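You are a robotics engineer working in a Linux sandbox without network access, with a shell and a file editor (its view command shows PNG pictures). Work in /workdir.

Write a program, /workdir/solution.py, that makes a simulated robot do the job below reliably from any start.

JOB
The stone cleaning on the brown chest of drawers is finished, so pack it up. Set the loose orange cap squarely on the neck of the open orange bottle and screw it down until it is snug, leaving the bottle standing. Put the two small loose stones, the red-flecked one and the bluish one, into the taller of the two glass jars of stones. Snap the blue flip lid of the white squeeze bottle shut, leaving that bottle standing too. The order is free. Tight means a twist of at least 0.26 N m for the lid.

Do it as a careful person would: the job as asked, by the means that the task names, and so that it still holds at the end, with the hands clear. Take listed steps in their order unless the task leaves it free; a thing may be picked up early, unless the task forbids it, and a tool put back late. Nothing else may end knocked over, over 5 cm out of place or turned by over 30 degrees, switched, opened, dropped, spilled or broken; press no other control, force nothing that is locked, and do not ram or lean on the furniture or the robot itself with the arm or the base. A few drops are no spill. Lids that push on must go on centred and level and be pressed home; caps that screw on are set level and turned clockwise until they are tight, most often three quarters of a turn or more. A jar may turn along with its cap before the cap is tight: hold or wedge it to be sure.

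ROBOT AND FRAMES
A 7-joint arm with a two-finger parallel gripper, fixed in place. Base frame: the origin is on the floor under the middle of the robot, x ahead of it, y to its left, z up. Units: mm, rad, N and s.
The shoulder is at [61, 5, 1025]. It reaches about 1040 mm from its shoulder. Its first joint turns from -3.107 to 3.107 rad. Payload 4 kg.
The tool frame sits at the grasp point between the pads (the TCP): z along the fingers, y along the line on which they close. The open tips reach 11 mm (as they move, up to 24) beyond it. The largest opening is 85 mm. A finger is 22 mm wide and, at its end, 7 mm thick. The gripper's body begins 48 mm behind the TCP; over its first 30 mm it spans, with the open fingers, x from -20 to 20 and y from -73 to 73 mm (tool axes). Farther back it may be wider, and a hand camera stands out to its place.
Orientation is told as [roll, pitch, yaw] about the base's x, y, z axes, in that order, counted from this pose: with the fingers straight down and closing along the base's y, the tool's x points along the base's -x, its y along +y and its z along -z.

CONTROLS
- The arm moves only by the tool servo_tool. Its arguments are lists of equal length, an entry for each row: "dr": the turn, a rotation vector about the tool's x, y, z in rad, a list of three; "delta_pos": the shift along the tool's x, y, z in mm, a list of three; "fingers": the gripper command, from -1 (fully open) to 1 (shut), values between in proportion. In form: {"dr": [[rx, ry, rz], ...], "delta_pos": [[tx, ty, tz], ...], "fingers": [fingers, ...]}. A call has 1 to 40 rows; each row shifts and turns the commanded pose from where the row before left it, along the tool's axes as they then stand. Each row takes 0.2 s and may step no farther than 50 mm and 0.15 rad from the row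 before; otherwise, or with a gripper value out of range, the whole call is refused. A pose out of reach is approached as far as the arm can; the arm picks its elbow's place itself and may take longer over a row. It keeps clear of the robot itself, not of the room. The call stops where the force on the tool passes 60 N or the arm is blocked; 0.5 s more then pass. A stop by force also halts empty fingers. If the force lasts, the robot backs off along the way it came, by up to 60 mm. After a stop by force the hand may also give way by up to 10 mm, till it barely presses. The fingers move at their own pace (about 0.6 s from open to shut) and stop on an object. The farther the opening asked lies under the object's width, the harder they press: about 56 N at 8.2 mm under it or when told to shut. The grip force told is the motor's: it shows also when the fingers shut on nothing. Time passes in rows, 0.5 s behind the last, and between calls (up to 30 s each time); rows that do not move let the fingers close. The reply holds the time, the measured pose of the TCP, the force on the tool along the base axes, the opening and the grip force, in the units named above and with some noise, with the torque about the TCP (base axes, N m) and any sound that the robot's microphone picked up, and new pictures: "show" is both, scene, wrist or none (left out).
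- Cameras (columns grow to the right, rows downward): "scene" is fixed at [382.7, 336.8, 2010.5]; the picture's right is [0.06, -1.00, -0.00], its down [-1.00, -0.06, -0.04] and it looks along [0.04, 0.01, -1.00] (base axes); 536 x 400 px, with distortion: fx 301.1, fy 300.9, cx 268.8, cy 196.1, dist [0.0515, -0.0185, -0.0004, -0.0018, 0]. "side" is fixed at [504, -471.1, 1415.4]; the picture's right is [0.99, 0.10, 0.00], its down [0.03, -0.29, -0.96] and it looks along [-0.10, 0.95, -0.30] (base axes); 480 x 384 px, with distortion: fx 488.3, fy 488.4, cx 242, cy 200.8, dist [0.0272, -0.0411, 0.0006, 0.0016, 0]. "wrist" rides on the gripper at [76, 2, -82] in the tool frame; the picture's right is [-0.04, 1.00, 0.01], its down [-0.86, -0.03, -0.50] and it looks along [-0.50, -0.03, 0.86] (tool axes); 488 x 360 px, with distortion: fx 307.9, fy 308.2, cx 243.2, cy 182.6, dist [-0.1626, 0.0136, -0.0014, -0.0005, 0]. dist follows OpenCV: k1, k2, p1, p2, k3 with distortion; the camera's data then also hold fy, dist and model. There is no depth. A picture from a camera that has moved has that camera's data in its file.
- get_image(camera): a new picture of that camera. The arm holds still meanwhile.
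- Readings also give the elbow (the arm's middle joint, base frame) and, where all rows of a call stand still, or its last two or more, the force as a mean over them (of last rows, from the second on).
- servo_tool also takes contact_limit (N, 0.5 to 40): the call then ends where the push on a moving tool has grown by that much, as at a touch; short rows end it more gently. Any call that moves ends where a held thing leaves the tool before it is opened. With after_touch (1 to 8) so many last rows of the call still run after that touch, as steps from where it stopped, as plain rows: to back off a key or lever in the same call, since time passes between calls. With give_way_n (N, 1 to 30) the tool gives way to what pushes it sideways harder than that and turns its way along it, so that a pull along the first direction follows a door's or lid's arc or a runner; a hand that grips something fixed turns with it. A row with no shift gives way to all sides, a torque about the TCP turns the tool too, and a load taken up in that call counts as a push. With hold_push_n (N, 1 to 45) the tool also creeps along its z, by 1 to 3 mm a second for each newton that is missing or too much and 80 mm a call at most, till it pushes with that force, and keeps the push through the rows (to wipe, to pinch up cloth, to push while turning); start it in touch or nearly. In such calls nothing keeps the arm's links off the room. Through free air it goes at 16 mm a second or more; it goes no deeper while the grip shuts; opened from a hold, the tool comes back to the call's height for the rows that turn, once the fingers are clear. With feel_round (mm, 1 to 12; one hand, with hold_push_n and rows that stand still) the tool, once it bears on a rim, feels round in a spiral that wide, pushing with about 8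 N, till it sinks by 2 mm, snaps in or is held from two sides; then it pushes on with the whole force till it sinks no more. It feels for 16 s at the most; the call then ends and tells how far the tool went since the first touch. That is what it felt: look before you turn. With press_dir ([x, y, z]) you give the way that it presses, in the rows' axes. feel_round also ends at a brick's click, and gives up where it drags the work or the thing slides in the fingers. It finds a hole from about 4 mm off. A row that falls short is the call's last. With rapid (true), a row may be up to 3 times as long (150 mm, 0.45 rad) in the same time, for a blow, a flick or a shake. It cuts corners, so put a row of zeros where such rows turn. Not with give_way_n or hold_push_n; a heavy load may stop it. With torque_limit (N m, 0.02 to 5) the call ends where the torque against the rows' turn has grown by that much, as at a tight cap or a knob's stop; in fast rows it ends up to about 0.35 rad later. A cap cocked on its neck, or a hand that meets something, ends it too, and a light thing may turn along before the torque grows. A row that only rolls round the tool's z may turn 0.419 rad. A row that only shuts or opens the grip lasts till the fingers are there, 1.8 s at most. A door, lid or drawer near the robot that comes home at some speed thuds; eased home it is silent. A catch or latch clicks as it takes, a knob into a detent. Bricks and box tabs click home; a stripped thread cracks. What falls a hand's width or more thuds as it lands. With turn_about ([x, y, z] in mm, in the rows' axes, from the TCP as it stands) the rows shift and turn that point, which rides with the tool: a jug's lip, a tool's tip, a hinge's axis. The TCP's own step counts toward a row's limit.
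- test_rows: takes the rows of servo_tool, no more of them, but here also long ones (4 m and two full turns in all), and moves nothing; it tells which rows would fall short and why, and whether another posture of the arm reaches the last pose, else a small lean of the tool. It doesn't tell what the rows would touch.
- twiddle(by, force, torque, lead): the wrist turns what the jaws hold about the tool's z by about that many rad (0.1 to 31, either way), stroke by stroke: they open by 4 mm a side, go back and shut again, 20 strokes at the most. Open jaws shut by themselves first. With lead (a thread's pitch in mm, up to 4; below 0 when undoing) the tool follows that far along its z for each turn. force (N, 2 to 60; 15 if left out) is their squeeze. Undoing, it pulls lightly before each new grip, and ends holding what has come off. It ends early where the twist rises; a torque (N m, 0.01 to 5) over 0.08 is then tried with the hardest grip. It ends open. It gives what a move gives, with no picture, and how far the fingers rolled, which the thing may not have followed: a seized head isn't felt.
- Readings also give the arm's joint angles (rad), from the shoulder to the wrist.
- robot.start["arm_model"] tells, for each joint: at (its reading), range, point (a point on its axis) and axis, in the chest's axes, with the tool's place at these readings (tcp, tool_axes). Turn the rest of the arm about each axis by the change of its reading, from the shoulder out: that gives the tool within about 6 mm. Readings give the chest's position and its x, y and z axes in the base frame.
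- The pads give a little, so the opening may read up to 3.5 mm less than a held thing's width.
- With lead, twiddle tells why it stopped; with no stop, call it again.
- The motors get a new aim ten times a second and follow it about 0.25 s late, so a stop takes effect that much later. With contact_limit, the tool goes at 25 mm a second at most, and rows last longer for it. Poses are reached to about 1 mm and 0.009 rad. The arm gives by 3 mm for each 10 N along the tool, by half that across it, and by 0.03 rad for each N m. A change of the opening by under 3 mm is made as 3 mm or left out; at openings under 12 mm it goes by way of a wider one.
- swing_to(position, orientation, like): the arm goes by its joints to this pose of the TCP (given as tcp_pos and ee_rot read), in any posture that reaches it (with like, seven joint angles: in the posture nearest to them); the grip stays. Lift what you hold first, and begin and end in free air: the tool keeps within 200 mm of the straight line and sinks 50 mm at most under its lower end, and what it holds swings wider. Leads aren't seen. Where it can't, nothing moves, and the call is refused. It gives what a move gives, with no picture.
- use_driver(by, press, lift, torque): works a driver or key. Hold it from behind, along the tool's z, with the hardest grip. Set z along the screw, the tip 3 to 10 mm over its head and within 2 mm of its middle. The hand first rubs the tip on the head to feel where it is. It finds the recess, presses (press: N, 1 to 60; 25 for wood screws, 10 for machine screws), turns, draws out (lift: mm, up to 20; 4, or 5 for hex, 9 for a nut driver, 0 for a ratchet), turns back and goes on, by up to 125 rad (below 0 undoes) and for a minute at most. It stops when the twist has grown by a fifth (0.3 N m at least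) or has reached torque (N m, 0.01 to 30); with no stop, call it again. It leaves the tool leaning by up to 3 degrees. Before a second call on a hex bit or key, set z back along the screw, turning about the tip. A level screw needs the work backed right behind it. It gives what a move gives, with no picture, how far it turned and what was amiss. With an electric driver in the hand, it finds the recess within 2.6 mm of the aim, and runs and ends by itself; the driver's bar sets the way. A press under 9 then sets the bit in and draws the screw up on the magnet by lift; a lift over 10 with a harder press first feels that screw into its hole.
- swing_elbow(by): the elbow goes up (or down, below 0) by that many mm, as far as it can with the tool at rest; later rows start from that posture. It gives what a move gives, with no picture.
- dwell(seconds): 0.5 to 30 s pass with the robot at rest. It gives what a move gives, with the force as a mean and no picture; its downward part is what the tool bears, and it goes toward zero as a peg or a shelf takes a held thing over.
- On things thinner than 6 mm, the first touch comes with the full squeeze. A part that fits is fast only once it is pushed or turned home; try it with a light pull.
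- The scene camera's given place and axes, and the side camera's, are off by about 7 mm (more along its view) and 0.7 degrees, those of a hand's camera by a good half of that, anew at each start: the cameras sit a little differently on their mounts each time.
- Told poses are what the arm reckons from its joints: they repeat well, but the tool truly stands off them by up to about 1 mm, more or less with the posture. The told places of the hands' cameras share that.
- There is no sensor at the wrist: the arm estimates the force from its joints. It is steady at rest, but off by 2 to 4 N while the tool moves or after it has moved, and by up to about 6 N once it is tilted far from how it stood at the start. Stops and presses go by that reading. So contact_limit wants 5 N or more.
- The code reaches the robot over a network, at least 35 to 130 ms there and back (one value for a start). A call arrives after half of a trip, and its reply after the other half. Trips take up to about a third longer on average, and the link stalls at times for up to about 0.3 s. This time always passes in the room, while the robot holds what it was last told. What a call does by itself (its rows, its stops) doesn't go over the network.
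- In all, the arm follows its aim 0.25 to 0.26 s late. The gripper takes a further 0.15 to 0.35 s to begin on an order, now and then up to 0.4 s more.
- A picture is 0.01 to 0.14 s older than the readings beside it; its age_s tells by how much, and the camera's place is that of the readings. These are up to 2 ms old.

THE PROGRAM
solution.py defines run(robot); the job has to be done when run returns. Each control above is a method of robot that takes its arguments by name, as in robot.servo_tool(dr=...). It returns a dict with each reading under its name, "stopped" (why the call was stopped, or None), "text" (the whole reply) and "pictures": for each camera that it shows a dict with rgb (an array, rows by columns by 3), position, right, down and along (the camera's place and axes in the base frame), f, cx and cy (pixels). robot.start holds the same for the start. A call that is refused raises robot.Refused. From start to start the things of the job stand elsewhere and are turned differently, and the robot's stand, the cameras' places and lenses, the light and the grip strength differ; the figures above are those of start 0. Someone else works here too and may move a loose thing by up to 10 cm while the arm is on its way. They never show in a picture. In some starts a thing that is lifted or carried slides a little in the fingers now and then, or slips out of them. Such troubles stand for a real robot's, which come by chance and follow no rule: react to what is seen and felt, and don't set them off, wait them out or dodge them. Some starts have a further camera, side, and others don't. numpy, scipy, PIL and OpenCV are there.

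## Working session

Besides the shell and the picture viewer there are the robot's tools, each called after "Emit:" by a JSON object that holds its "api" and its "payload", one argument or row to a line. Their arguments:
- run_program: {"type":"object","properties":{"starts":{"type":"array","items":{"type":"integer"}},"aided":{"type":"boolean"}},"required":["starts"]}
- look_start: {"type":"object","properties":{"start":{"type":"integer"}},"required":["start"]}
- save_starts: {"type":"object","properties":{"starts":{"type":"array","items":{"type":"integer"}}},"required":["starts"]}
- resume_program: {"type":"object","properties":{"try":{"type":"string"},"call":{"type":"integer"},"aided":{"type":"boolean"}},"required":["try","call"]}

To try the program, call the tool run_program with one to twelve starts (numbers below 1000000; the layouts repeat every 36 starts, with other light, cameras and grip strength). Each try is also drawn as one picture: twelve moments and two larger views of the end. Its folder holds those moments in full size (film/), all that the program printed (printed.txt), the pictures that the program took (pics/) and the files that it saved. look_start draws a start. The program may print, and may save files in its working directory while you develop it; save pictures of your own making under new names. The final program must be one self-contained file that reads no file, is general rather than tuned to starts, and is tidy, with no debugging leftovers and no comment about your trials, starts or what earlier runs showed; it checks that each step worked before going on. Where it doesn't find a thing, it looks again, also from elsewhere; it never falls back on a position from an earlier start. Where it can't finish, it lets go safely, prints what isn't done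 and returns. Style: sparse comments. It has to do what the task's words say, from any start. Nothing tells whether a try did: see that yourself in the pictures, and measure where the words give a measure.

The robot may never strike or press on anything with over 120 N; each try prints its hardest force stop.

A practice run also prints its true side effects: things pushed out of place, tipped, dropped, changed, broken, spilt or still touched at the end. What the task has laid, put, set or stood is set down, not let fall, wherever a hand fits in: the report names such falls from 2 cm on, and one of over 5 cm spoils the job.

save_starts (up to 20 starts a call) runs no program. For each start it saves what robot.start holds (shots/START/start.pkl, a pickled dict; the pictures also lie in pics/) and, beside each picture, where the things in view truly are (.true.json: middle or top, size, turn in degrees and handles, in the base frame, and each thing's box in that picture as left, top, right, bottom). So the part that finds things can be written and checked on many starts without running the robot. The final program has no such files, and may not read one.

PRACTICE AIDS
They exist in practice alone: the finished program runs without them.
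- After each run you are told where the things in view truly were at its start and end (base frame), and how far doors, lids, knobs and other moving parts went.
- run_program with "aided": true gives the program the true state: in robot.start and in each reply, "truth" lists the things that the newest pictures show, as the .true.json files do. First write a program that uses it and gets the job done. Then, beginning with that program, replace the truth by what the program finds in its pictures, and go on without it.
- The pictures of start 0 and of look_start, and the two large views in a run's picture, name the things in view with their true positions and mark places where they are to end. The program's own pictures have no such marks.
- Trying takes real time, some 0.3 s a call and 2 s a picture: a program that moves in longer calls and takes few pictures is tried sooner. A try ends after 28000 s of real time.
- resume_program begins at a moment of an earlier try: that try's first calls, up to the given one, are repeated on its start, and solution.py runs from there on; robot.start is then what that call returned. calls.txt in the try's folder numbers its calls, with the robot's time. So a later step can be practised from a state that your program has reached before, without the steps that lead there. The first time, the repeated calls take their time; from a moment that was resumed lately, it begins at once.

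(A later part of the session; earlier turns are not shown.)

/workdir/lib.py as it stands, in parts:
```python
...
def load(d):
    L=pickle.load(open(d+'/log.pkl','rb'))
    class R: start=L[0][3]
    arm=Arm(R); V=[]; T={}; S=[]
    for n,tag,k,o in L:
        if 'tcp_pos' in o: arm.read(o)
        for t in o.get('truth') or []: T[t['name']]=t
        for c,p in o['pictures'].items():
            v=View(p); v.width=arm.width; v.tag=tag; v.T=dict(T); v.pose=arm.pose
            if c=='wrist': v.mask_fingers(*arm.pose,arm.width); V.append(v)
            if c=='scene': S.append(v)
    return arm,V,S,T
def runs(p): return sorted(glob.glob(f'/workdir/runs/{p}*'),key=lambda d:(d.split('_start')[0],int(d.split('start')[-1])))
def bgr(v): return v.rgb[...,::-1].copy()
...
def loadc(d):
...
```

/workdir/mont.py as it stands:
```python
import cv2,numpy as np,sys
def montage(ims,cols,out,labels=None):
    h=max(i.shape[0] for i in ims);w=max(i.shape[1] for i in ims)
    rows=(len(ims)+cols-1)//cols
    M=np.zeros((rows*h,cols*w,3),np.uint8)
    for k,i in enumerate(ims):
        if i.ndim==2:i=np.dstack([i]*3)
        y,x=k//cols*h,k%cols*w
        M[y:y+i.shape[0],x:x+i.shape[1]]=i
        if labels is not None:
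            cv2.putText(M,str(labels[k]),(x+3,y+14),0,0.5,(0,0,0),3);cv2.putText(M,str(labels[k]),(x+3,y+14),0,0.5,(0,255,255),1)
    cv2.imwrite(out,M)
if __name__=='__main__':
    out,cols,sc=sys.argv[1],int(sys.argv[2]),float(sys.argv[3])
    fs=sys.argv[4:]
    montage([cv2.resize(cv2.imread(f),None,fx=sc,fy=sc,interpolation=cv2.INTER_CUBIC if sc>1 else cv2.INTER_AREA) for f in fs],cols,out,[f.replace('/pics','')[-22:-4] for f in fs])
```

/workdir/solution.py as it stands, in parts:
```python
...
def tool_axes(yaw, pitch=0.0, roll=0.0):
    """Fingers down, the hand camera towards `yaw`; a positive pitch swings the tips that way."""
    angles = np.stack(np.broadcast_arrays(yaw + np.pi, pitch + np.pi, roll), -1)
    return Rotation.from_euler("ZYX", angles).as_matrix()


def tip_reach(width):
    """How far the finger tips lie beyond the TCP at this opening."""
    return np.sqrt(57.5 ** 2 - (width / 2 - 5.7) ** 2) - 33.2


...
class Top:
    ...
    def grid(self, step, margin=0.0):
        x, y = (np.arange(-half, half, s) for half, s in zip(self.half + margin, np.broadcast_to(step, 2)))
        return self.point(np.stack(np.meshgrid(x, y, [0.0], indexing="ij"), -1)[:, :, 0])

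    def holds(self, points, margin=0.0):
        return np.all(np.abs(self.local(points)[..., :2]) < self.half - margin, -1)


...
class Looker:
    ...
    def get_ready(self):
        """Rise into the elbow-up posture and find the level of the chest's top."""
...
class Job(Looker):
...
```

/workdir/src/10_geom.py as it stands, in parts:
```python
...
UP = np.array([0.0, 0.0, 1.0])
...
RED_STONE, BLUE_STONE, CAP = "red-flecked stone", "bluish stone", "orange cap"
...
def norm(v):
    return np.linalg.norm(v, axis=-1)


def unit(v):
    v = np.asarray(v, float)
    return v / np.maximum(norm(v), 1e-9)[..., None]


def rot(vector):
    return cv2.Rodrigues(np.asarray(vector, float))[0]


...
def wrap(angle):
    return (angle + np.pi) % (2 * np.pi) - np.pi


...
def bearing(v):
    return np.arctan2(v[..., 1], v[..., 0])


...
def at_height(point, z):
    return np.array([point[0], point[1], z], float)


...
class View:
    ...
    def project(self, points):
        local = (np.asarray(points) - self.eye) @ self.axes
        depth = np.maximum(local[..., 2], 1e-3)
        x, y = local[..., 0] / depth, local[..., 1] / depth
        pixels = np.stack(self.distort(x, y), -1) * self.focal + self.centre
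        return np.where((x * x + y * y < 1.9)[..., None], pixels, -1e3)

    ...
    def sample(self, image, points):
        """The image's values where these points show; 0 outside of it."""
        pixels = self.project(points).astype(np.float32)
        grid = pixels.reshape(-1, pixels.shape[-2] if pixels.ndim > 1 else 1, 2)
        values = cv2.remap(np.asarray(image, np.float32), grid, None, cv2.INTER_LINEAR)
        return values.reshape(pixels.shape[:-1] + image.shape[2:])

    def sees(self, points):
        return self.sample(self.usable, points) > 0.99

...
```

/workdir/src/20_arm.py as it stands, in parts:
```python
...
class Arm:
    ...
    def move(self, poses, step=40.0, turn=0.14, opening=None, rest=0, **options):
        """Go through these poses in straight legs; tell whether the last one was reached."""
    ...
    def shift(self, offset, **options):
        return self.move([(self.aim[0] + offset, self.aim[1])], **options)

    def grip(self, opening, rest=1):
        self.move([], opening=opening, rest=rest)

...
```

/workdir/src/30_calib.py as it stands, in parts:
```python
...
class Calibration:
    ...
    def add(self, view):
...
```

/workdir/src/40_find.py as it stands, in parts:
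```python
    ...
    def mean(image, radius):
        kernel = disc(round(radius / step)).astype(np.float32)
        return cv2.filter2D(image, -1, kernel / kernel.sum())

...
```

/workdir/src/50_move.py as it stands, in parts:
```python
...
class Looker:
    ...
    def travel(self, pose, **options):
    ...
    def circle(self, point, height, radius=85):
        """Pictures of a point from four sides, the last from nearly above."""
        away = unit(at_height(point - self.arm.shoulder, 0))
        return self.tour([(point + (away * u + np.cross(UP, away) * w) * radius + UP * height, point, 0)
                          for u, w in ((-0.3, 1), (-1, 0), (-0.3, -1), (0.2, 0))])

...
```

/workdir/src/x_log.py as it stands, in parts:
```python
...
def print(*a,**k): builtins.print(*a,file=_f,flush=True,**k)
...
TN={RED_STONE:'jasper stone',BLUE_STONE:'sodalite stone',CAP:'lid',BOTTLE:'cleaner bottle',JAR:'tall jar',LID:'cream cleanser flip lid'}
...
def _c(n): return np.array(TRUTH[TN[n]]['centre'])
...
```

View /workdir/runs/012_start5/film.png

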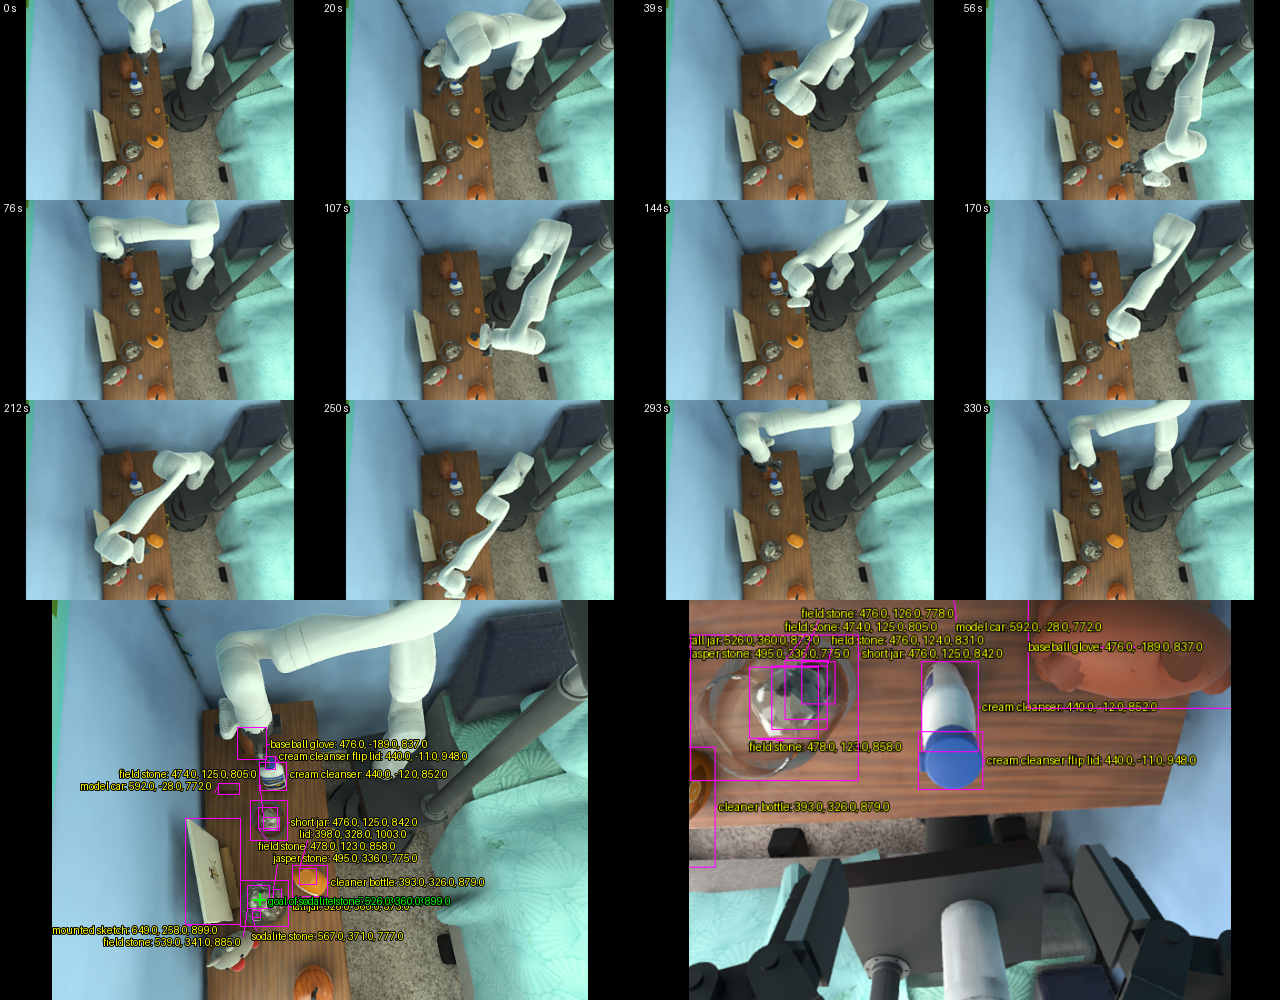

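```bash
cd /workdir && cat > t17.py <<'E'
from lib import *
d=sys.argv[1]
arm,V,S,T=loadc(d)
j=T['tall jar']; rim=at_height(j['centre'],j['foot_top_z'][1]); print(j)
ims=[]
for v in V:
    if norm((v.pose[0]-rim)[:2])<60 and v.pose[0][2]<rim[2]+200:
        p=v.project(rim-UP*65).astype(int); x,y=np.clip(p-90,0,v.size-180)
        ims.append(cv2.resize(bgr(v)[y:y+180,x:x+180],None,fx=2,fy=2,interpolation=cv2.INTER_CUBIC))
montage(ims,4,'v/a.png')
E
python3 t17.py runs/012_start5; python3 - <<'E'
import json,glob,numpy as np
for d in sorted(glob.glob('/workdir/shots/*'),key=lambda d:int(d.split('/')[-1]))[:24]:
    T=[]
    for f in glob.glob(d+'/**/*.true.json',recursive=True):
        t=json.load(open(f)); T+= t if isinstance(t,list) else t['things']
    J=[t for t in T if t['name']=='tall jar']
    if not J: continue
    J=J[0]; F={tuple(t['centre']):t for t in T if t['name']=='field stone' and np.linalg.norm(np.subtract(t['centre'],J['centre'])[:2])<40}
    L={t['name'][:3]:t['size'] for t in T if t['name'] in('jasper stone','sodalite stone')}
    print(d.split('/')[-1],J['size'],[(np.subtract(t['foot_top_z'],J['foot_top_z'][1]).tolist(),t['size']) for t in F.values()],L)
E
```

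```text
{'name': 'tall jar', 'centre': [526.0, 360.0, 873.0], 'size': [111.0, 108.0, 225.0], 'yaw': 167.0, 'tilt': 0, 'foot_top_z': [760.0, 986.0]}
0 [123.0, 119.0, 248.0] [] {'jas': [36.0, 30.0, 23.0], 'sod': [33.0, 31.0, 22.0]}
1 [109.0, 107.0, 222.0] [([-86.0, -59.0], [58.0, 64.0, 26.0]), ([-112.0, -86.0], [58.0, 59.0, 26.0]), ([-139.0, -112.0], [58.0, 58.0, 26.0]), ([-165.0, -138.0], [62.0, 62.0, 26.0]), ([-191.0, -165.0], [60.0, 56.0, 26.0])] {'jas': [33.0, 26.0, 20.0], 'sod': [29.0, 28.0, 19.0]}
2 [124.0, 121.0, 252.0] [([-98.0, -68.0], [66.0, 73.0, 30.0]), ([-128.0, -98.0], [66.0, 67.0, 30.0]), ([-158.0, -128.0], [66.0, 66.0, 30.0]), ([-188.0, -158.0], [70.0, 70.0, 30.0])] {'jas': [37.0, 30.0, 23.0], 'sod': [33.0, 32.0, 22.0]}
3 [108.0, 105.0, 219.0] [([-85.0, -59.0], [57.0, 63.0, 26.0]), ([-111.0, -85.0], [57.0, 58.0, 26.0]), ([-137.0, -111.0], [57.0, 58.0, 26.0]), ([-163.0, -137.0], [61.0, 61.0, 26.0])] {'jas': [32.0, 26.0, 20.0], 'sod': [29.0, 28.0, 19.0]}
4 [124.0, 121.0, 252.0] [([-98.0, -68.0], [66.0, 73.0, 30.0])] {'jas': [37.0, 30.0, 23.0], 'sod': [33.0, 32.0, 22.0]}
5 [111.0, 108.0, 225.0] [] {'jas': [33.0, 27.0, 20.0], 'sod': [30.0, 28.0, 20.0]}
6 [111.0, 108.0, 224.0] [] {'jas': [33.0, 27.0, 20.0], 'sod': [30.0, 28.0, 20.0]}
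7 [108.0, 105.0, 219.0] [([-85.0, -59.0], [57.0, 63.0, 26.0]), ([-111.0, -85.0], [57.0, 58.0, 26.0]), ([-137.0, -111.0], [57.0, 57.0, 26.0])] {'jas': [32.0, 26.0, 20.0], 'sod': [29.0, 28.0, 19.0]}
8 [111.0, 108.0, 225.0] [] {'jas': [33.0, 27.0, 20.0], 'sod': [30.0, 28.0, 20.0]}
9 [110.0, 107.0, 223.0] [([-87.0, -60.0], [58.0, 64.0, 27.0]), ([-113.0, -86.0], [58.0, 59.0, 27.0]), ([-140.0, -113.0], [58.0, 58.0, 27.0]), ([-166.0, -139.0], [62.0, 62.0, 27.0]), ([-192.0, -166.0], [60.0, 57.0, 27.0])] {'jas': [33.0, 27.0, 20.0], 'sod': [29.0, 28.0, 19.0]}
10 [109.0, 107.0, 221.0] [([-86.0, -60.0], [58.0, 64.0, 26.0]), ([-112.0, -86.0], [58.0, 59.0, 26.0]), ([-139.0, -112.0], [58.0, 58.0, 26.0])] {'jas': [33.0, 26.0, 20.0], 'sod': [29.0, 28.0, 19.0]}
11 [113.0, 110.0, 228.0] [([-89.0, -61.0], [60.0, 66.0, 27.0]), ([-116.0, -88.0], [60.0, 60.0, 27.0]), ([-143.0, -116.0], [60.0, 60.0, 27.0]), ([-170.0, -143.0], [64.0, 64.0, 27.0])] {'jas': [33.0, 27.0, 21.0], 'sod': [30.0, 29.0, 20.0]}
12 [111.0, 109.0, 225.0] [] {'jas': [33.0, 27.0, 20.0], 'sod': [30.0, 28.0, 20.0]}
13 [110.0, 107.0, 223.0] [([-86.0, -60.0], [58.0, 64.0, 27.0]), ([-113.0, -86.0], [58.0, 59.0, 27.0]), ([-139.0, -113.0], [58.0, 58.0, 27.0]), ([-166.0, -139.0], [62.0, 62.0, 27.0]), ([-192.0, -166.0], [60.0, 57.0, 27.0]), ([-219.0, -192.0], [62.0, 61.0, 27.0])] {'jas': [33.0, 27.0, 20.0], 'sod': [29.0, 28.0, 19.0]}
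14 [108.0, 106.0, 220.0] [([-86.0, -59.0], [57.0, 64.0, 26.0]), ([-112.0, -85.0], [58.0, 58.0, 26.0]), ([-138.0, -112.0], [57.0, 58.0, 26.0]), ([-164.0, -138.0], [61.0, 61.0, 26.0])] {'jas': [32.0, 26.0, 20.0], 'sod': [29.0, 28.0, 19.0]}
15 [125.0, 122.0, 254.0] [([-99.0, -68.0], [66.0, 73.0, 30.0]), ([-129.0, -98.0], [67.0, 67.0, 30.0]), ([-159.0, -129.0], [66.0, 67.0, 30.0]), ([-189.0, -159.0], [71.0, 71.0, 30.0])] {'jas': [37.0, 30.0, 23.0], 'sod': [34.0, 32.0, 22.0]}
16 [120.0, 117.0, 243.0] [] {'jas': [36.0, 29.0, 22.0], 'sod': [32.0, 31.0, 21.0]}
17 [112.0, 109.0, 226.0] [([-88.0, -61.0], [59.0, 65.0, 27.0]), ([-115.0, -88.0], [59.0, 60.0, 27.0]), ([-142.0, -115.0], [59.0, 59.0, 27.0]), ([-169.0, -141.0], [63.0, 63.0, 27.0]), ([-195.0, -168.0], [61.0, 57.0, 27.0]), ([-222.0, -195.0], [63.0, 62.0, 27.0])] {'jas': [33.0, 27.0, 21.0], 'sod': [30.0, 29.0, 20.0]}
18 [108.0, 106.0, 219.0] [([-85.0, -58.0], [57.0, 63.0, 26.0])] {'jas': [32.0, 26.0, 20.0], 'sod': [29.0, 28.0, 19.0]}
19 [121.0, 118.0, 245.0] [] {'jas': [36.0, 29.0, 22.0], 'sod': [32.0, 31.0, 21.0]}
36 [123.0, 119.0, 248.0] [] {'jas': [36.0, 30.0, 23.0], 'sod': [33.0, 31.0, 22.0]}
37 [109.0, 107.0, 222.0] [([-86.0, -59.0], [58.0, 64.0, 26.0])] {'jas': [33.0, 26.0, 20.0], 'sod': [29.0, 28.0, 19.0]}
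38 [124.0, 121.0, 252.0] [([-98.0, -68.0], [66.0, 73.0, 30.0]), ([-128.0, -98.0], [66.0, 67.0, 30.0]), ([-158.0, -128.0], [66.0, 66.0, 30.0]), ([-188.0, -158.0], [70.0, 70.0, 30.0])] {'jas': [37.0, 30.0, 23.0], 'sod': [33.0, 32.0, 22.0]}
39 [108.0, 105.0, 219.0] [([-85.0, -59.0], [57.0, 63.0, 26.0]), ([-111.0, -85.0], [57.0, 58.0, 26.0]), ([-137.0, -111.0], [57.0, 58.0, 26.0])] {'jas': [32.0, 26.0, 20.0], 'sod': [29.0, 28.0, 19.0]}
```

View /workdir/v/a.png

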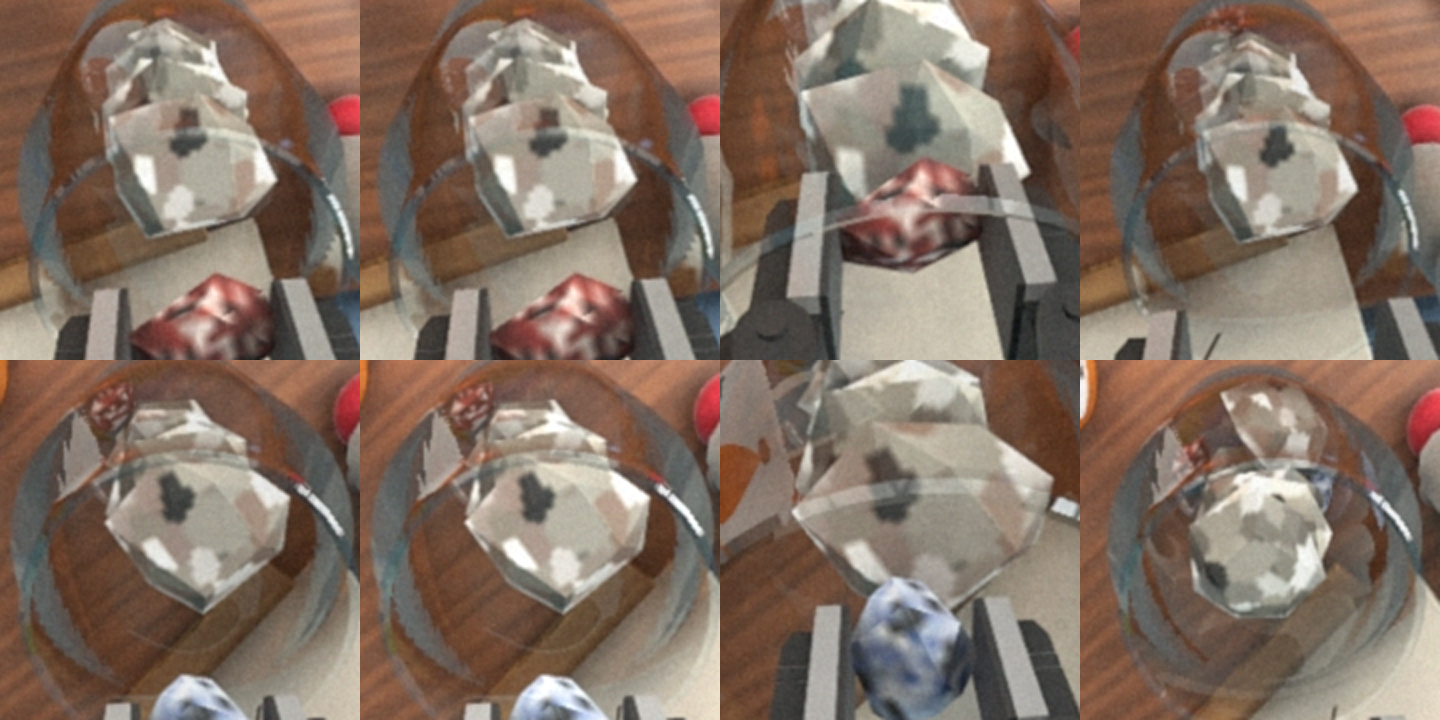

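```bash
cd /workdir && ls runs | head -12; cat > t18.py <<'E'
from lib import *
ims=[]
for d in runs('010')+runs('011'):
    arm,V,S,T=loadc(d); j=T['tall jar']; k=j['size'][2]/225
    L=pickle.load(open(d+'/log.pkl','rb')); F=[t for e in L for t in e[3].get('truth') or [] if t['name']=='field stone' and norm(np.subtract(t['centre'],j['centre'])[:2])<40]
    if not F: continue
    f=max(F,key=lambda t:t['centre'][2])
    if f['foot_top_z'][1]<j['foot_top_z'][1]-75: continue
    c=at_height(f['centre'],f['foot_top_z'][1]); print(d[-2:],np.subtract(f['centre'],j['centre'])[:2],f['yaw'],f['tilt'],j['yaw'],end=' | ')
    v=min([v for v in V if v.sees(c)],key=lambda v:norm((v.eye-c)[:2])*2+norm(v.eye-c))
    u=np.arange(-45,45,.3)*k; R=rot(UP*np.radians(f['yaw']))
    g=c+R[:,0]*u[None,:,None]-R[:,1]*u[:,None,None]
    im=np.clip(v.sample(v.rgb,g)[...,::-1],0,255).astype(np.uint8).copy()
    for x in range(-20,21,10):
        for y in range(-20,21,10): cv2.circle(im,(int(150+x/.3),int(150+y/.3)),1,(0,0,255),-1)
    ims.append(im)
montage(ims[:15],5,'v/a.png')
E
python3 t18.py
```

```text
002_start0
003_start5
004_start5
005_start5
006_start0
006_start4
007_start0
007_start4
010_start1
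010_start11
010_start13
010_start15
t1 [-2.  0.] 47.0 0 -75.0 | t2 [3. 1.] -95.0 0 143.0 | t3 [-2.  1.] 28.0 0 -93.0 | t4 [1. 2.] -45.0 0 -167.0 | t7 [0. 2.] -47.0 0 -169.0 | t8 [-2.  1.] 30.0 0 -92.0 | 11 [1. 2.] -64.0 0 174.0 | 13 [1. 1.] -57.0 0 -178.0 | 15 [2. 2.] -70.0 0 168.0 | 16 [-1.  2.] 7.0 0 -115.0 | 18 [-2.  2.] 21.0 0 -101.0 | 19 [0. 2.] -41.0 0 -162.0 | t0 [-1.  2.] 28.0 0 -94.0 | t5 [2. 1.] -71.0 0 167.0 | t6 [-1.  1.] 26.0 0 -96.0 | t9 [1. 2.] -70.0 0 168.0 | 10 [-1.  1.] 19.0 0 -103.0 | 12 [-2.  1.] 22.0 0 -100.0 | 14 [-2.  1.] 34.0 0 -88.0 | 17 [1. 1.] -68.0 0 171.0 | 38 [3. 1.] -95.0 0 143.0 | 40 [1. 2.] -45.0 0 -167.0 | 49 [1. 1.] -57.0 0 -178.0 | 51 [2. 2.] -70.0 0 168.0 | 
```

View /workdir/v/a.png

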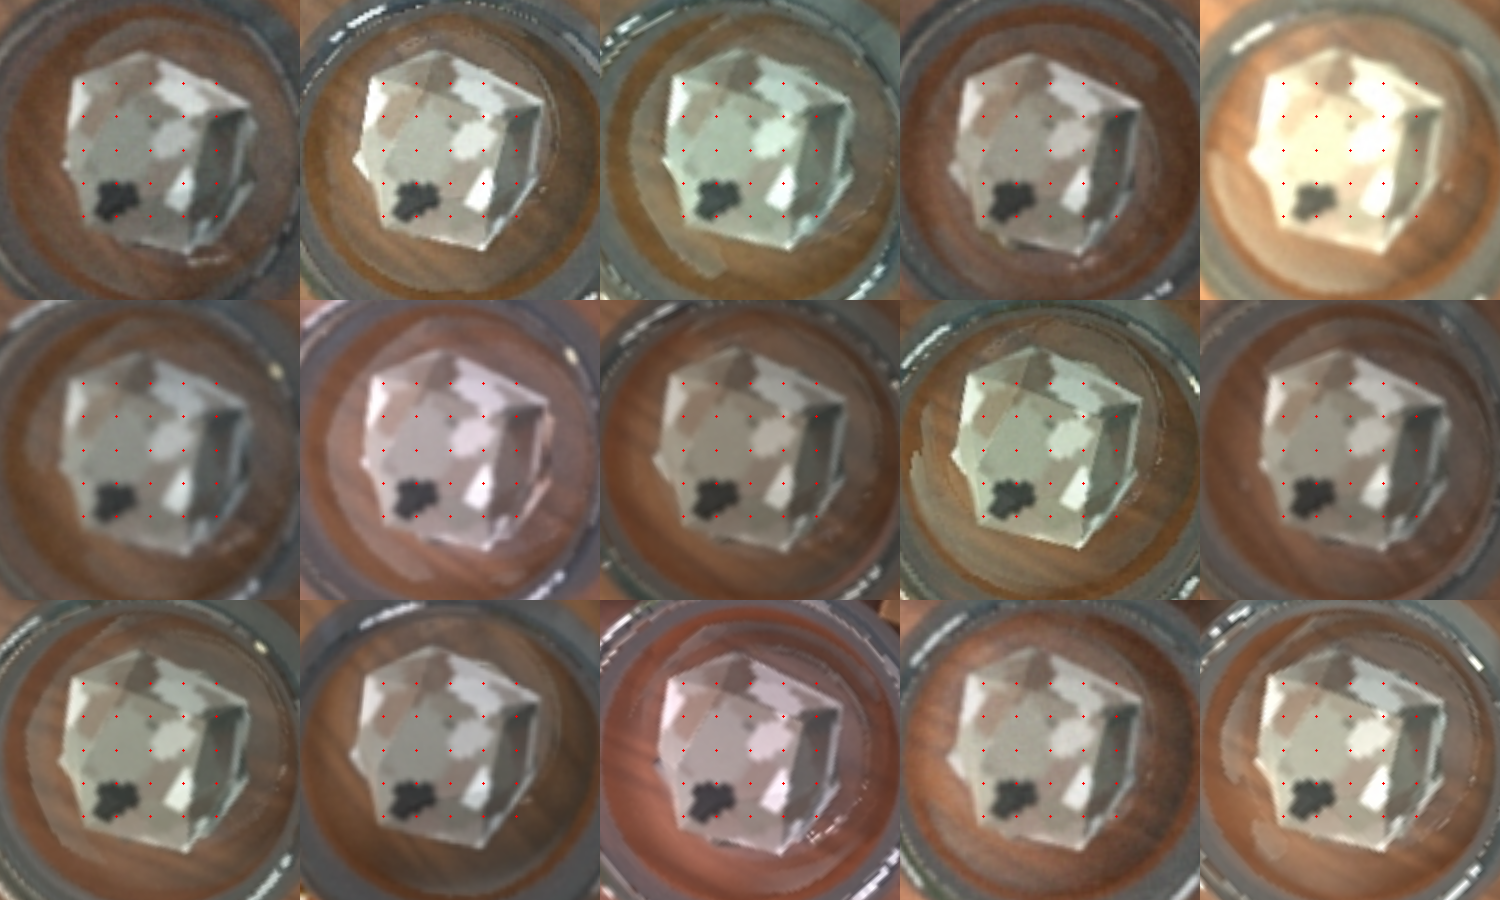

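```bash
cd /workdir && cat > t19.py <<'E'
from lib import *
for d in runs('00'):
    try: L=pickle.load(open(d+'/log.pkl','rb'))
    except Exception as e: print(d,e); continue
    T={}; last=None
    for e in L:
        o=e[-1]
        for t in o.get('truth') or []: T[t['name']]=t
    if 'tall jar' in T:
        j=T['tall jar']; rim=at_height(j['centre'],j['foot_top_z'][1])
        print(d,[(n[:3],np.array(T[n]['centre'])-rim,T[n]['tilt']) for n in('jasper stone','sodalite stone') if n in T])
C=0; u=np.arange(-36,36,.5); zs=np.arange(-16,4,.5)
for d in runs('010')+runs('011'):
    arm,V,S,T=loadc(d); j=T['tall jar']; k=j['size'][2]/225
    L=pickle.load(open(d+'/log.pkl','rb')); F=[t for e in L for t in e[3].get('truth') or [] if t['name']=='field stone' and norm(np.subtract(t['centre'],j['centre'])[:2])<40]
    f=max(F,key=lambda t:t['centre'][2]); c=at_height(f['centre'],f['foot_top_z'][1]); R=rot(UP*np.radians(f['yaw']))
    W=[v for v in V if v.sees(c) and norm(v.eye-c)<330]
    g=c+k*(R[:,0]*u[None,:,None]-R[:,1]*u[:,None,None]); cs=[]
    G=[np.log(v.rgb.astype(np.float32).mean(2)+20) for v in W]
    for z in zs:
        A=np.array([v.sample(a,g+UP*z*k) for v,a in zip(W,G)]); A=A-np.array([cv2.GaussianBlur(a,(0,0),8) for a in A])
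        cs.append(cv2.GaussianBlur(np.abs(A-np.median(A,0)).mean(0),(0,0),3))
    C=C+np.array(cs)
Z=zs[C.argmin(0)]
np.set_printoptions(precision=0)
print(u[8::8]); 
for y,r in zip(-u[8::8],Z[8::8,8::8]): print('%4d'%y,' '.join('%4.0f'%a for a in r))
E
python3 t19.py
```

```text
/workdir/runs/002_start0 [('jas', array([-169., -185., -237.]), 0), ('sod', array([ -65., -131., -238.]), 0)]
/workdir/runs/003_start5 [Errno 2] No such file or directory: '/workdir/runs/003_start5/log.pkl'
/workdir/runs/004_start5 [('jas', array([-163.,  115., -215.]), 0), ('sod', array([  -8.,  138., -216.]), 0)]
/workdir/runs/005_start5 [('jas', array([-163.,  115., -215.]), 0), ('sod', array([  -8.,  138., -216.]), 0)]
/workdir/runs/006_start0 [('jas', array([-169., -185., -237.]), 0), ('sod', array([ -65., -131., -238.]), 0)]
/workdir/runs/006_start4 [('jas', array([-113.,   -9., -241.]), 0), ('sod', array([ -27.,  106., -241.]), 0)]
/workdir/runs/007_start0 [('jas', array([-169., -185., -237.]), 0), ('sod', array([ -65., -131., -238.]), 0)]
/workdir/runs/007_start4 [('jas', array([-113.,   -9., -241.]), 0), ('sod', array([ -27.,  106., -241.]), 0)]
[-32. -28. -24. -20. -16. -12.  -8.  -4.   0.   4.   8.  12.  16.  20.  24.  28.  32.]
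  32  -16  -16  -14   -0   -8    4    4  -16  -12  -14  -16  -16  -16  -16  -16    4    4
  28  -16   -4   -8   -3   -2  -16  -16  -16  -16  -16  -16  -16  -16  -16  -15    4    4
  24  -14  -11  -10  -12  -16  -14  -10  -10  -13  -16  -16  -16  -16  -16  -16  -16  -16
  20  -15  -12  -11  -10   -6   -4   -2   -3   -6   -8  -15  -16  -16  -16  -16  -16  -16
  16  -14  -12  -11   -7   -6   -2    0   -0   -4   -4   -4   -7   -8  -14  -14  -14  -15
  12  -13  -12   -8   -7   -4   -1    0   -1   -1   -2   -2   -2   -4   -8  -12  -14  -16
   8  -10  -13  -10   -6   -2   -1   -0    0    0    0    0    0   -0   -4  -12  -14   -8
   4  -11  -13  -14   -3   -1   -1    0    0    0    0   -0    0    0   -6  -12  -14   -8
   0    4  -14  -14   -2   -1   -0   -0    0    0    0    0    0    0  -10  -12  -14   -4
  -4    4    4  -11   -2    0    0    0    0    0    0    0    0    0  -10  -12  -14  -16
  -8   -1    4  -10   -1    0    0    0    0    0    0    0    0   -0   -8  -13  -14  -16
 -12    0    4   -6   -2   -1    0    0    0   -0   -0   -0   -0   -2   -9  -14   -7  -15
 -16    4    4   -6   -4   -4   -3   -2   -1   -1   -2   -4   -4   -4   -2    4   -9   -6
 -20    4  -12   -9   -6   -6   -5   -4   -2   -2   -4   -5   -6  -12    1    4    4  -16
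 -24  -16    1   -8   -6   -7   -7   -4  -10  -10  -10   -9  -13  -14  -14  -16  -12  -16
 -28   -8    4  -14   -5  -10  -10  -12  -12  -13  -14  -16  -16  -14  -16   -9   -7  -16
 -32  -10   -4  -16  -14   -8  -16  -15  -14    4  -14  -16  -15  -14  -16  -16  -16  -16
```

```bash
cd /workdir && cat > t19.py <<'E'
from lib import *
u=np.arange(-21,21,.25); zs=np.arange(-14,4,.5); N=('jasper stone','sodalite stone'); C={n:0 for n in N}; M={n:[] for n in N}; tl=set()
for d in runs('010')+runs('011'):
    arm,V,S,T=loadc(d); j=T['tall jar']; k=j['size'][2]/225
    for n in N:
        f=T[n]; c=at_height(f['centre'],j['foot_top_z'][0]+k*(20.3 if n[0]=='j' else 19.6)); R=rot(UP*np.radians(f['yaw'])); tl.add(f['tilt'])
        W=[v for v in V if v.sees(c) and norm(v.eye-c)<520 and unit(v.eye-c)[2]>.8]
        g=c+k*(R[:,0]*u[None,:,None]-R[:,1]*u[:,None,None]); cs=[]
        if len(W)<3: continue
        G=[np.log(v.rgb.astype(np.float32).mean(2)+20) for v in W]
        for z in zs:
            A=np.array([v.sample(a,g+UP*z*k) for v,a in zip(W,G)]); A=A-np.array([cv2.GaussianBlur(a,(0,0),12) for a in A])
            cs.append(cv2.GaussianBlur(np.abs(A-np.median(A,0)).mean(0),(0,0),4))
        C[n]=C[n]+np.array(cs); v=max(W,key=lambda v:unit(v.eye-c)[2]); M[n].append(v.sample(v.rgb,g))
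ims=[]
for n in N:
    Z=zs[C[n].argmin(0)]; print(n,len(M[n]),tl,u[12::12])
    for y,r in zip(-u[12::12],Z[12::12,12::12]): print('%4d'%y,' '.join('%4.0f'%a for a in r))
    ims.append(cv2.resize(np.median(M[n],0)[...,::-1].astype(np.uint8),None,fx=2,fy=2))
arm,V,S,T=loadc('runs/012_start5')
for v in V:
    for n,tag in zip(N,(RED_STONE,BLUE_STONE)):
        if v.tag==tag and 40<v.width<60 and norm(v.eye-v.T[n]['centre'])<220:
            p=v.project(np.array(v.T[n]['centre'])).astype(int); x,y=np.clip(p-56,0,v.size-112); ims.append(cv2.resize(bgr(v)[y:y+112,x:x+112],None,fx=3,fy=3,interpolation=2))
montage(ims,4,'v/a.png')
E
python3 t19.py
```

```text
jasper stone 24 {0} [-18. -15. -12.  -9.  -6.  -3.   0.   3.   6.   9.  12.  15.  18.]
  18  -14  -14  -14  -14  -14  -14  -12  -12  -12  -14  -14  -14  -14
  15  -14  -14  -14  -12  -11  -12  -11  -10  -10  -12  -14  -14  -14
  12  -14  -12  -12  -10  -10   -9   -9  -10  -10  -12  -14  -14  -14
   9  -14  -10   -8   -8   -8   -8   -8   -8   -8   -9  -10  -10  -12
   6  -14   -8   -7   -7   -6   -6   -6   -6   -6   -8   -8  -10  -10
   3  -14  -10   -7   -6   -5   -4   -4   -3   -4   -6   -7   -8  -10
   0  -12  -10   -8   -6   -4   -4   -2   -2   -3   -4   -6   -8  -10
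  -3  -12  -10   -8   -6   -4   -3   -2   -1   -2   -4   -6   -8  -10
  -6  -14  -10   -8   -5   -4   -3   -2   -4   -3   -4   -6   -8   -8
  -9  -14  -14   -6   -7   -4   -4   -5   -6   -4   -5   -7   -8  -10
 -12  -14  -14  -12  -10   -7   -6   -5   -6   -8  -10  -10  -10  -13
 -15  -14  -14  -14  -12   -9   -8   -8   -8  -10  -10  -12  -13  -14
 -18  -14  -14  -14  -12   -9   -9  -10  -10  -12  -14  -14  -14  -14
sodalite stone 23 {0} [-18. -15. -12.  -9.  -6.  -3.   0.   3.   6.   9.  12.  15.  18.]
  18  -14   -8   -2  -14  -13  -11  -12  -11  -12  -12  -12  -13  -14
  15  -14   -8   -5  -10  -12  -10  -10  -10  -10  -12  -12  -12  -12
  12  -11  -10  -10  -10  -10  -10   -9  -10  -10  -11  -11  -11  -11
   9  -10  -10   -8   -8   -8   -8   -8   -8   -8   -8   -8   -9  -10
   6   -9   -8   -8   -7   -8   -8   -6   -6   -6   -6   -6   -5   -9
   3   -8   -7   -6   -6   -6   -6   -4   -4   -4   -4   -4   -4   -8
   0   -8   -6   -5   -4   -5   -4   -3   -3   -3   -4   -4   -5   -7
  -3   -8   -5   -5   -4   -4   -2   -2   -1   -2   -4   -4   -5   -6
  -6   -7   -6   -4   -4   -3   -3   -2   -2   -4   -4   -4   -4   -6
  -9   -7   -6   -6   -4   -4   -4   -4   -4   -6   -8   -6   -7   -7
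 -12  -10   -7   -6   -6   -4   -4   -7   -9  -10   -9  -10   -9   -8
 -15  -14  -11   -7   -6   -6  -10  -10  -10  -10  -11  -11  -12  -14
 -18  -14  -14   -6   -4   -0  -14  -11  -11  -12  -12  -12  -14  -14
```

View /workdir/v/a.png

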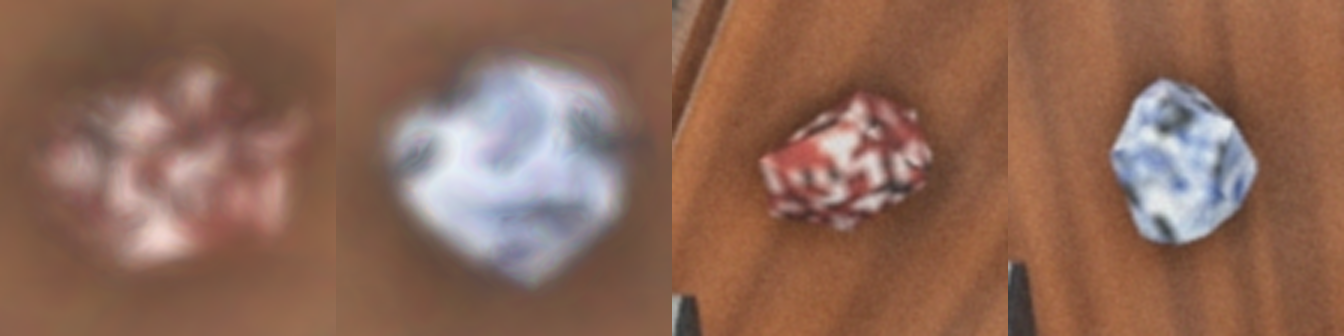

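```bash
cd /workdir && python3 - <<'E'
import pickle,numpy as np
L=pickle.load(open('runs/012_start5/log.pkl','rb'))
T={}
for i,(n,tag,k,o) in enumerate(L):
    for t in o.get('truth') or []: T[t['name']]=t
    if 'stone' in tag and 'tcp_pos' in o and np.hypot(o['tcp_pos'][0]-524,o['tcp_pos'][1]-361)<30: print(i,o['tcp_pos'],o['ft_force'],o['grip_width'],o.get('heard'),T['tall jar']['centre'])
for n,t in T.items(): print(n,t['centre'],t['size'])
E
cat > exp.sh <<'E'
cd /workdir; cat src/[0-9]*.py src/$1.py src/x_log.py > solution.py; python3 -m py_compile solution.py
E
cat > src/e8.py <<'E'
def run(robot):
    j=Job(robot); j.get_ready(); arm=j.arm; top=j.top; z=TRUTH['tall jar']['foot_top_z'][0]
    def see(n):
        robot.get_image(camera='wrist'); t=TRUTH[TN[n]]; return np.array(t['centre']),t['yaw'],t['tilt']
    def pose(p,yaw,gap): return at_height(p,z+gap+tip_reach(28)),tool_axes(yaw)
    O=[np.array(t['centre'])[:2] for n,t in TRUTH.items() if t['size'][2]>60 and top.holds(np.array(t['centre'])) and t['centre'][2]>z]
    g=top.grid(10.,-40).reshape(-1,3); g=g[(norm(g[:,:2]-arm.shoulder[:2])>380)&(norm(g[:,:2]-arm.shoulder[:2])<650)]
    D=norm(g[:,None,:2]-np.array(O)).min(1); print(g[D.argmax()],D.max())
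    for n in (RED_STONE,BLUE_STONE):
        p=_c(n); print(n,p,norm(p[:2]-np.array(O)).min())
E
python3 - <<'E'
from lib import *
for d in runs('010')+runs('011'):
    arm,V,S,T=load(d); z=T['tall jar']['foot_top_z'][0]
    O=[t for n,t in T.items() if 'size' in t and t['size'][2]>60 and z<t['centre'][2]<z+200 and t['size'][0]<400]
    print(d[-2:],T['tall jar']['size'][2],[(int(min(norm(np.subtract(t['centre'],T[n]['centre'])[:2])-min(t['size'][:2])/2 for t in O)),int(norm((T[n]['centre']-arm.shoulder)[:2]))) for n in('jasper stone','sodalite stone')],end=' | ')
E
```

```text
105 [515.3, 362.7, 1058.0] [-0.4, -1.5, 0.6] 32.4 None [524.0, 361.0, 873.0]
106 [515.1, 363.4, 1038.3] [-0.8, -2.1, 0.5] 32.4 None [524.0, 361.0, 873.0]
107 [515.1, 363.5, 1038.1] [-0.9, -2.0, 0.3] 32.4 None [524.0, 361.0, 873.0]
109 [514.7, 363.1, 968.0] [-0.7, -1.7, 6.3] 32.4 None [524.0, 361.0, 873.0]
111 [515.3, 363.0, 969.6] [0.8, -1.2, 1.9] 40.0 None [524.0, 361.0, 873.0]
112 [514.6, 363.6, 1056.3] [-1.1, -1.5, -0.3] 40.0 None [524.0, 361.0, 873.0]
114 [514.9, 363.6, 1057.4] [-0.9, -1.8, 0.4] 40.0 None [524.0, 361.0, 873.0]
115 [514.8, 363.7, 1057.4] [-0.9, -1.5, 0.2] 85.3 None [524.0, 361.0, 873.0]
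129 [533.1, 352.2, 1060.4] [-0.3, -1.5, 1.1] 28.4 None [524.0, 361.0, 873.0]
130 [532.3, 352.8, 1039.9] [-0.5, -1.5, 0.7] 28.4 None [524.0, 361.0, 873.0]
131 [532.5, 352.8, 1040.2] [-0.3, -1.5, 0.6] 28.4 None [524.0, 361.0, 873.0]
133 [533.4, 352.6, 967.5] [-1.6, -1.4, 3.8] 28.1 None [524.0, 361.0, 873.0]
135 [533.1, 353.6, 969.1] [-3.2, -1.1, 6.0] 35.6 None [525.0, 361.0, 873.0]
136 [532.6, 352.6, 1059.3] [0.0, 0.0, -0.2] 35.9 None [526.0, 360.0, 873.0]
138 [532.7, 352.6, 1059.2] [0.0, -0.1, 0.1] 35.9 None [526.0, 360.0, 873.0]
139 [532.7, 352.6, 1059.1] [0.0, -0.1, 0.2] 85.3 None [526.0, 360.0, 873.0]
cleaner bottle [393.0, 326.0, 879.0] [95.0, 59.0, 238.0]
jasper stone [495.0, 336.0, 775.0] [33.0, 27.0, 20.0]
tall jar [526.0, 360.0, 873.0] [111.0, 108.0, 225.0]
sodalite stone [567.0, 371.0, 777.0] [30.0, 28.0, 20.0]
t1 222.0 [(112, 417), (53, 382)] | t2 252.0 [(36, 665), (76, 578)] | t3 219.0 [(47, 293), (112, 412)] | t4 252.0 [(52, 583), (48, 726)] | t7 219.0 [(86, 551), (73, 580)] | t8 225.0 [(52, 462), (63, 484)] | 11 228.0 [(106, 602), (77, 471)] | 13 223.0 [(44, 291), (63, 513)] | 15 254.0 [(87, 336), (100, 739)] | 16 243.0 [(132, 371), (40, 483)] | 18 219.0 [(41, 475), (59, 567)] | 19 245.0 [(68, 665), (86, 584)] | t0 248.0 [(43, 338), (86, 427)] | t5 225.0 [(94, 563), (70, 675)] | t6 224.0 [(80, 452), (43, 458)] | t9 223.0 [(74, 381), (44, 553)] | 10 221.0 [(115, 435), (80, 469)] | 12 225.0 [(107, 472), (64, 566)] | 14 220.0 [(109, 408), (81, 467)] | 17 226.0 [(60, 458), (54, 246)] | 38 252.0 [(36, 665), (76, 578)] | 40 252.0 [(52, 583), (48, 726)] | 49 223.0 [(44, 291), (63, 513)] | 51 254.0 [(87, 336), (100, 739)] | Traceback (most recent call last):
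  File "<stdin>", line 7, in <module>
KeyError: 'size'
```

```bash
cd /workdir && cat > src/e8.py <<'E'
def run(robot):
    j=Job(robot); j.get_ready(); arm=j.arm; top=j.top; z=TRUTH['tall jar']['foot_top_z'][0]
    def see(n):
        robot.get_image(camera='wrist'); t=TRUTH[TN[n]]; return np.array(t['centre']),t['yaw'],t['tilt']
    def pose(p,yaw,gap): return at_height(p,z+gap+tip_reach(28)),tool_axes(yaw)
    home=_c(RED_STONE); base=bearing(home-arm.shoulder)
    def carry(a,b):
        arm.grip(48); j.travel(pose(a,base,330)); arm.move([pose(a,base,4)],step=20); arm.grip(0,rest=2)
        arm.move([pose(a,base,330),pose(b,base,330),pose(b,base,5)],step=20); arm.grip(48,rest=2)
    for n in (RED_STONE,BLUE_STONE):
        if n==BLUE_STONE:
            p=see(n)[0]; carry(see(RED_STONE)[0],home+top.along*65); arm.shift(UP*320); carry(p,home)
        else:
            arm.grip(48); j.travel(pose(home,base,330))
        for i,rel in enumerate(list(range(0,180,15))):
            arm.move([(at_height(home,z+70),arm.aim[1])],step=20)
            p,y,t=see(n); yaw=base+wrap(2*(np.radians(y+rel)-base))/2; gap=(4,6)[i%2]
            arm.move([pose(p,yaw,40),pose(p,yaw,gap)],step=15); arm.grip(36); arm.grip(0,rest=2); w=arm.width
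            arm.move([pose(p,yaw,gap+15),pose(home,yaw,gap+15)],step=10); p1,y1,t1=see(n); w1=arm.width
            arm.grip(w+5,rest=3); p2,y2,t2=see(n)
            print(n[0],'rel',rel,'gap',gap,'t0',t,'w',w,w1,'held',(p1-at_height(home,p[2]+15))@arm.axes,y1-y,t1,'fell',(p2-p1)@arm.axes,y2-y1,t2)
            arm.grip(48)
E
sh exp.sh e8
```

```text
(no output)
```

Emit:
{"api": "run_program", "payload": {
  "starts": [10],
  "aided": true
}}

```text
start 10: the program ran to its end; ended at 303 s after 269 calls; force stops 1, the hardest at 77 N; side effects: the hand isn't clear of rough sodalite; picture: runs/013_start10/film.png
truly, at the start (base frame, mm): cleaner bottle middle [538.0, 326.0, 866.0], turned -20.0 degrees; jasper stone middle [409.0, 260.0, 760.0], turned -60.0 degrees; tall jar middle [467.0, 433.0, 860.0], turned -103.0 degrees; sodalite stone middle [412.0, 311.0, 759.0], turned -153.0 degrees; cream cleanser flip lid middle [817.0, 364.0, 965.0], turned to 110.0 degrees (shut 0.0, open 150.0); wooden urn middle [207.0, 339.0, 840.0], turned -53.0 degrees; field stone middle [466.0, 434.0, 898.0], turned 19.0 degrees; field stone middle [469.0, 430.0, 872.0], turned 55.0 degrees; sock rabbit middle [323.0, 501.0, 872.0], turned -24.0 degrees; field stone middle [467.0, 435.0, 845.0], turned -32.0 degrees
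truly, at the end (base frame, mm): cleaner bottle middle [537.0, 327.0, 866.0], turned -24.0 degrees; jasper stone middle [520.0, 282.0, 756.0], turned 26.0 degrees; tall jar middle [470.0, 445.0, 860.0], turned -102.0 degrees; sodalite stone middle [413.0, 250.0, 756.0], turned -151.0 degrees; cream cleanser flip lid middle [817.0, 364.0, 965.0], turned to 110.0 degrees (shut 0.0, open 150.0); field stone middle [468.0, 436.0, 819.0], turned -94.0 degrees; field stone middle [470.0, 440.0, 793.0], turned -106.0 degrees; field stone middle [470.0, 441.0, 766.0], turned 120.0 degrees; field stone middle [469.0, 443.0, 845.0], turned -32.0 degrees; field stone middle [471.0, 438.0, 872.0], turned 55.0 degrees; wooden urn middle [207.0, 339.0, 840.0], turned -53.0 degrees; field stone middle [468.0, 442.0, 898.0], turned 20.0 degrees; sock rabbit middle [323.0, 501.0, 872.0], turned -24.0 degrees; corner chest top drawer middle [607.0, 338.0, 589.0], slid to 0.0 (shut 0.0, open 283.0); field stone middle [697.0, 398.0, 793.0], turned 125.0 degrees; short jar middle [697.0, 400.0, 830.0], turned -75.0 degrees
truly, parts that move: cream cleanser flip lid turns from 0 (shut) to 150 (open) degrees: 110 at the start, 110 to 110 on the way, 110 at the end; corner chest top drawer slides from 0 (shut) to 283 (open) mm: 0 at the start, 0 to 0 on the way, 0 at the end
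```

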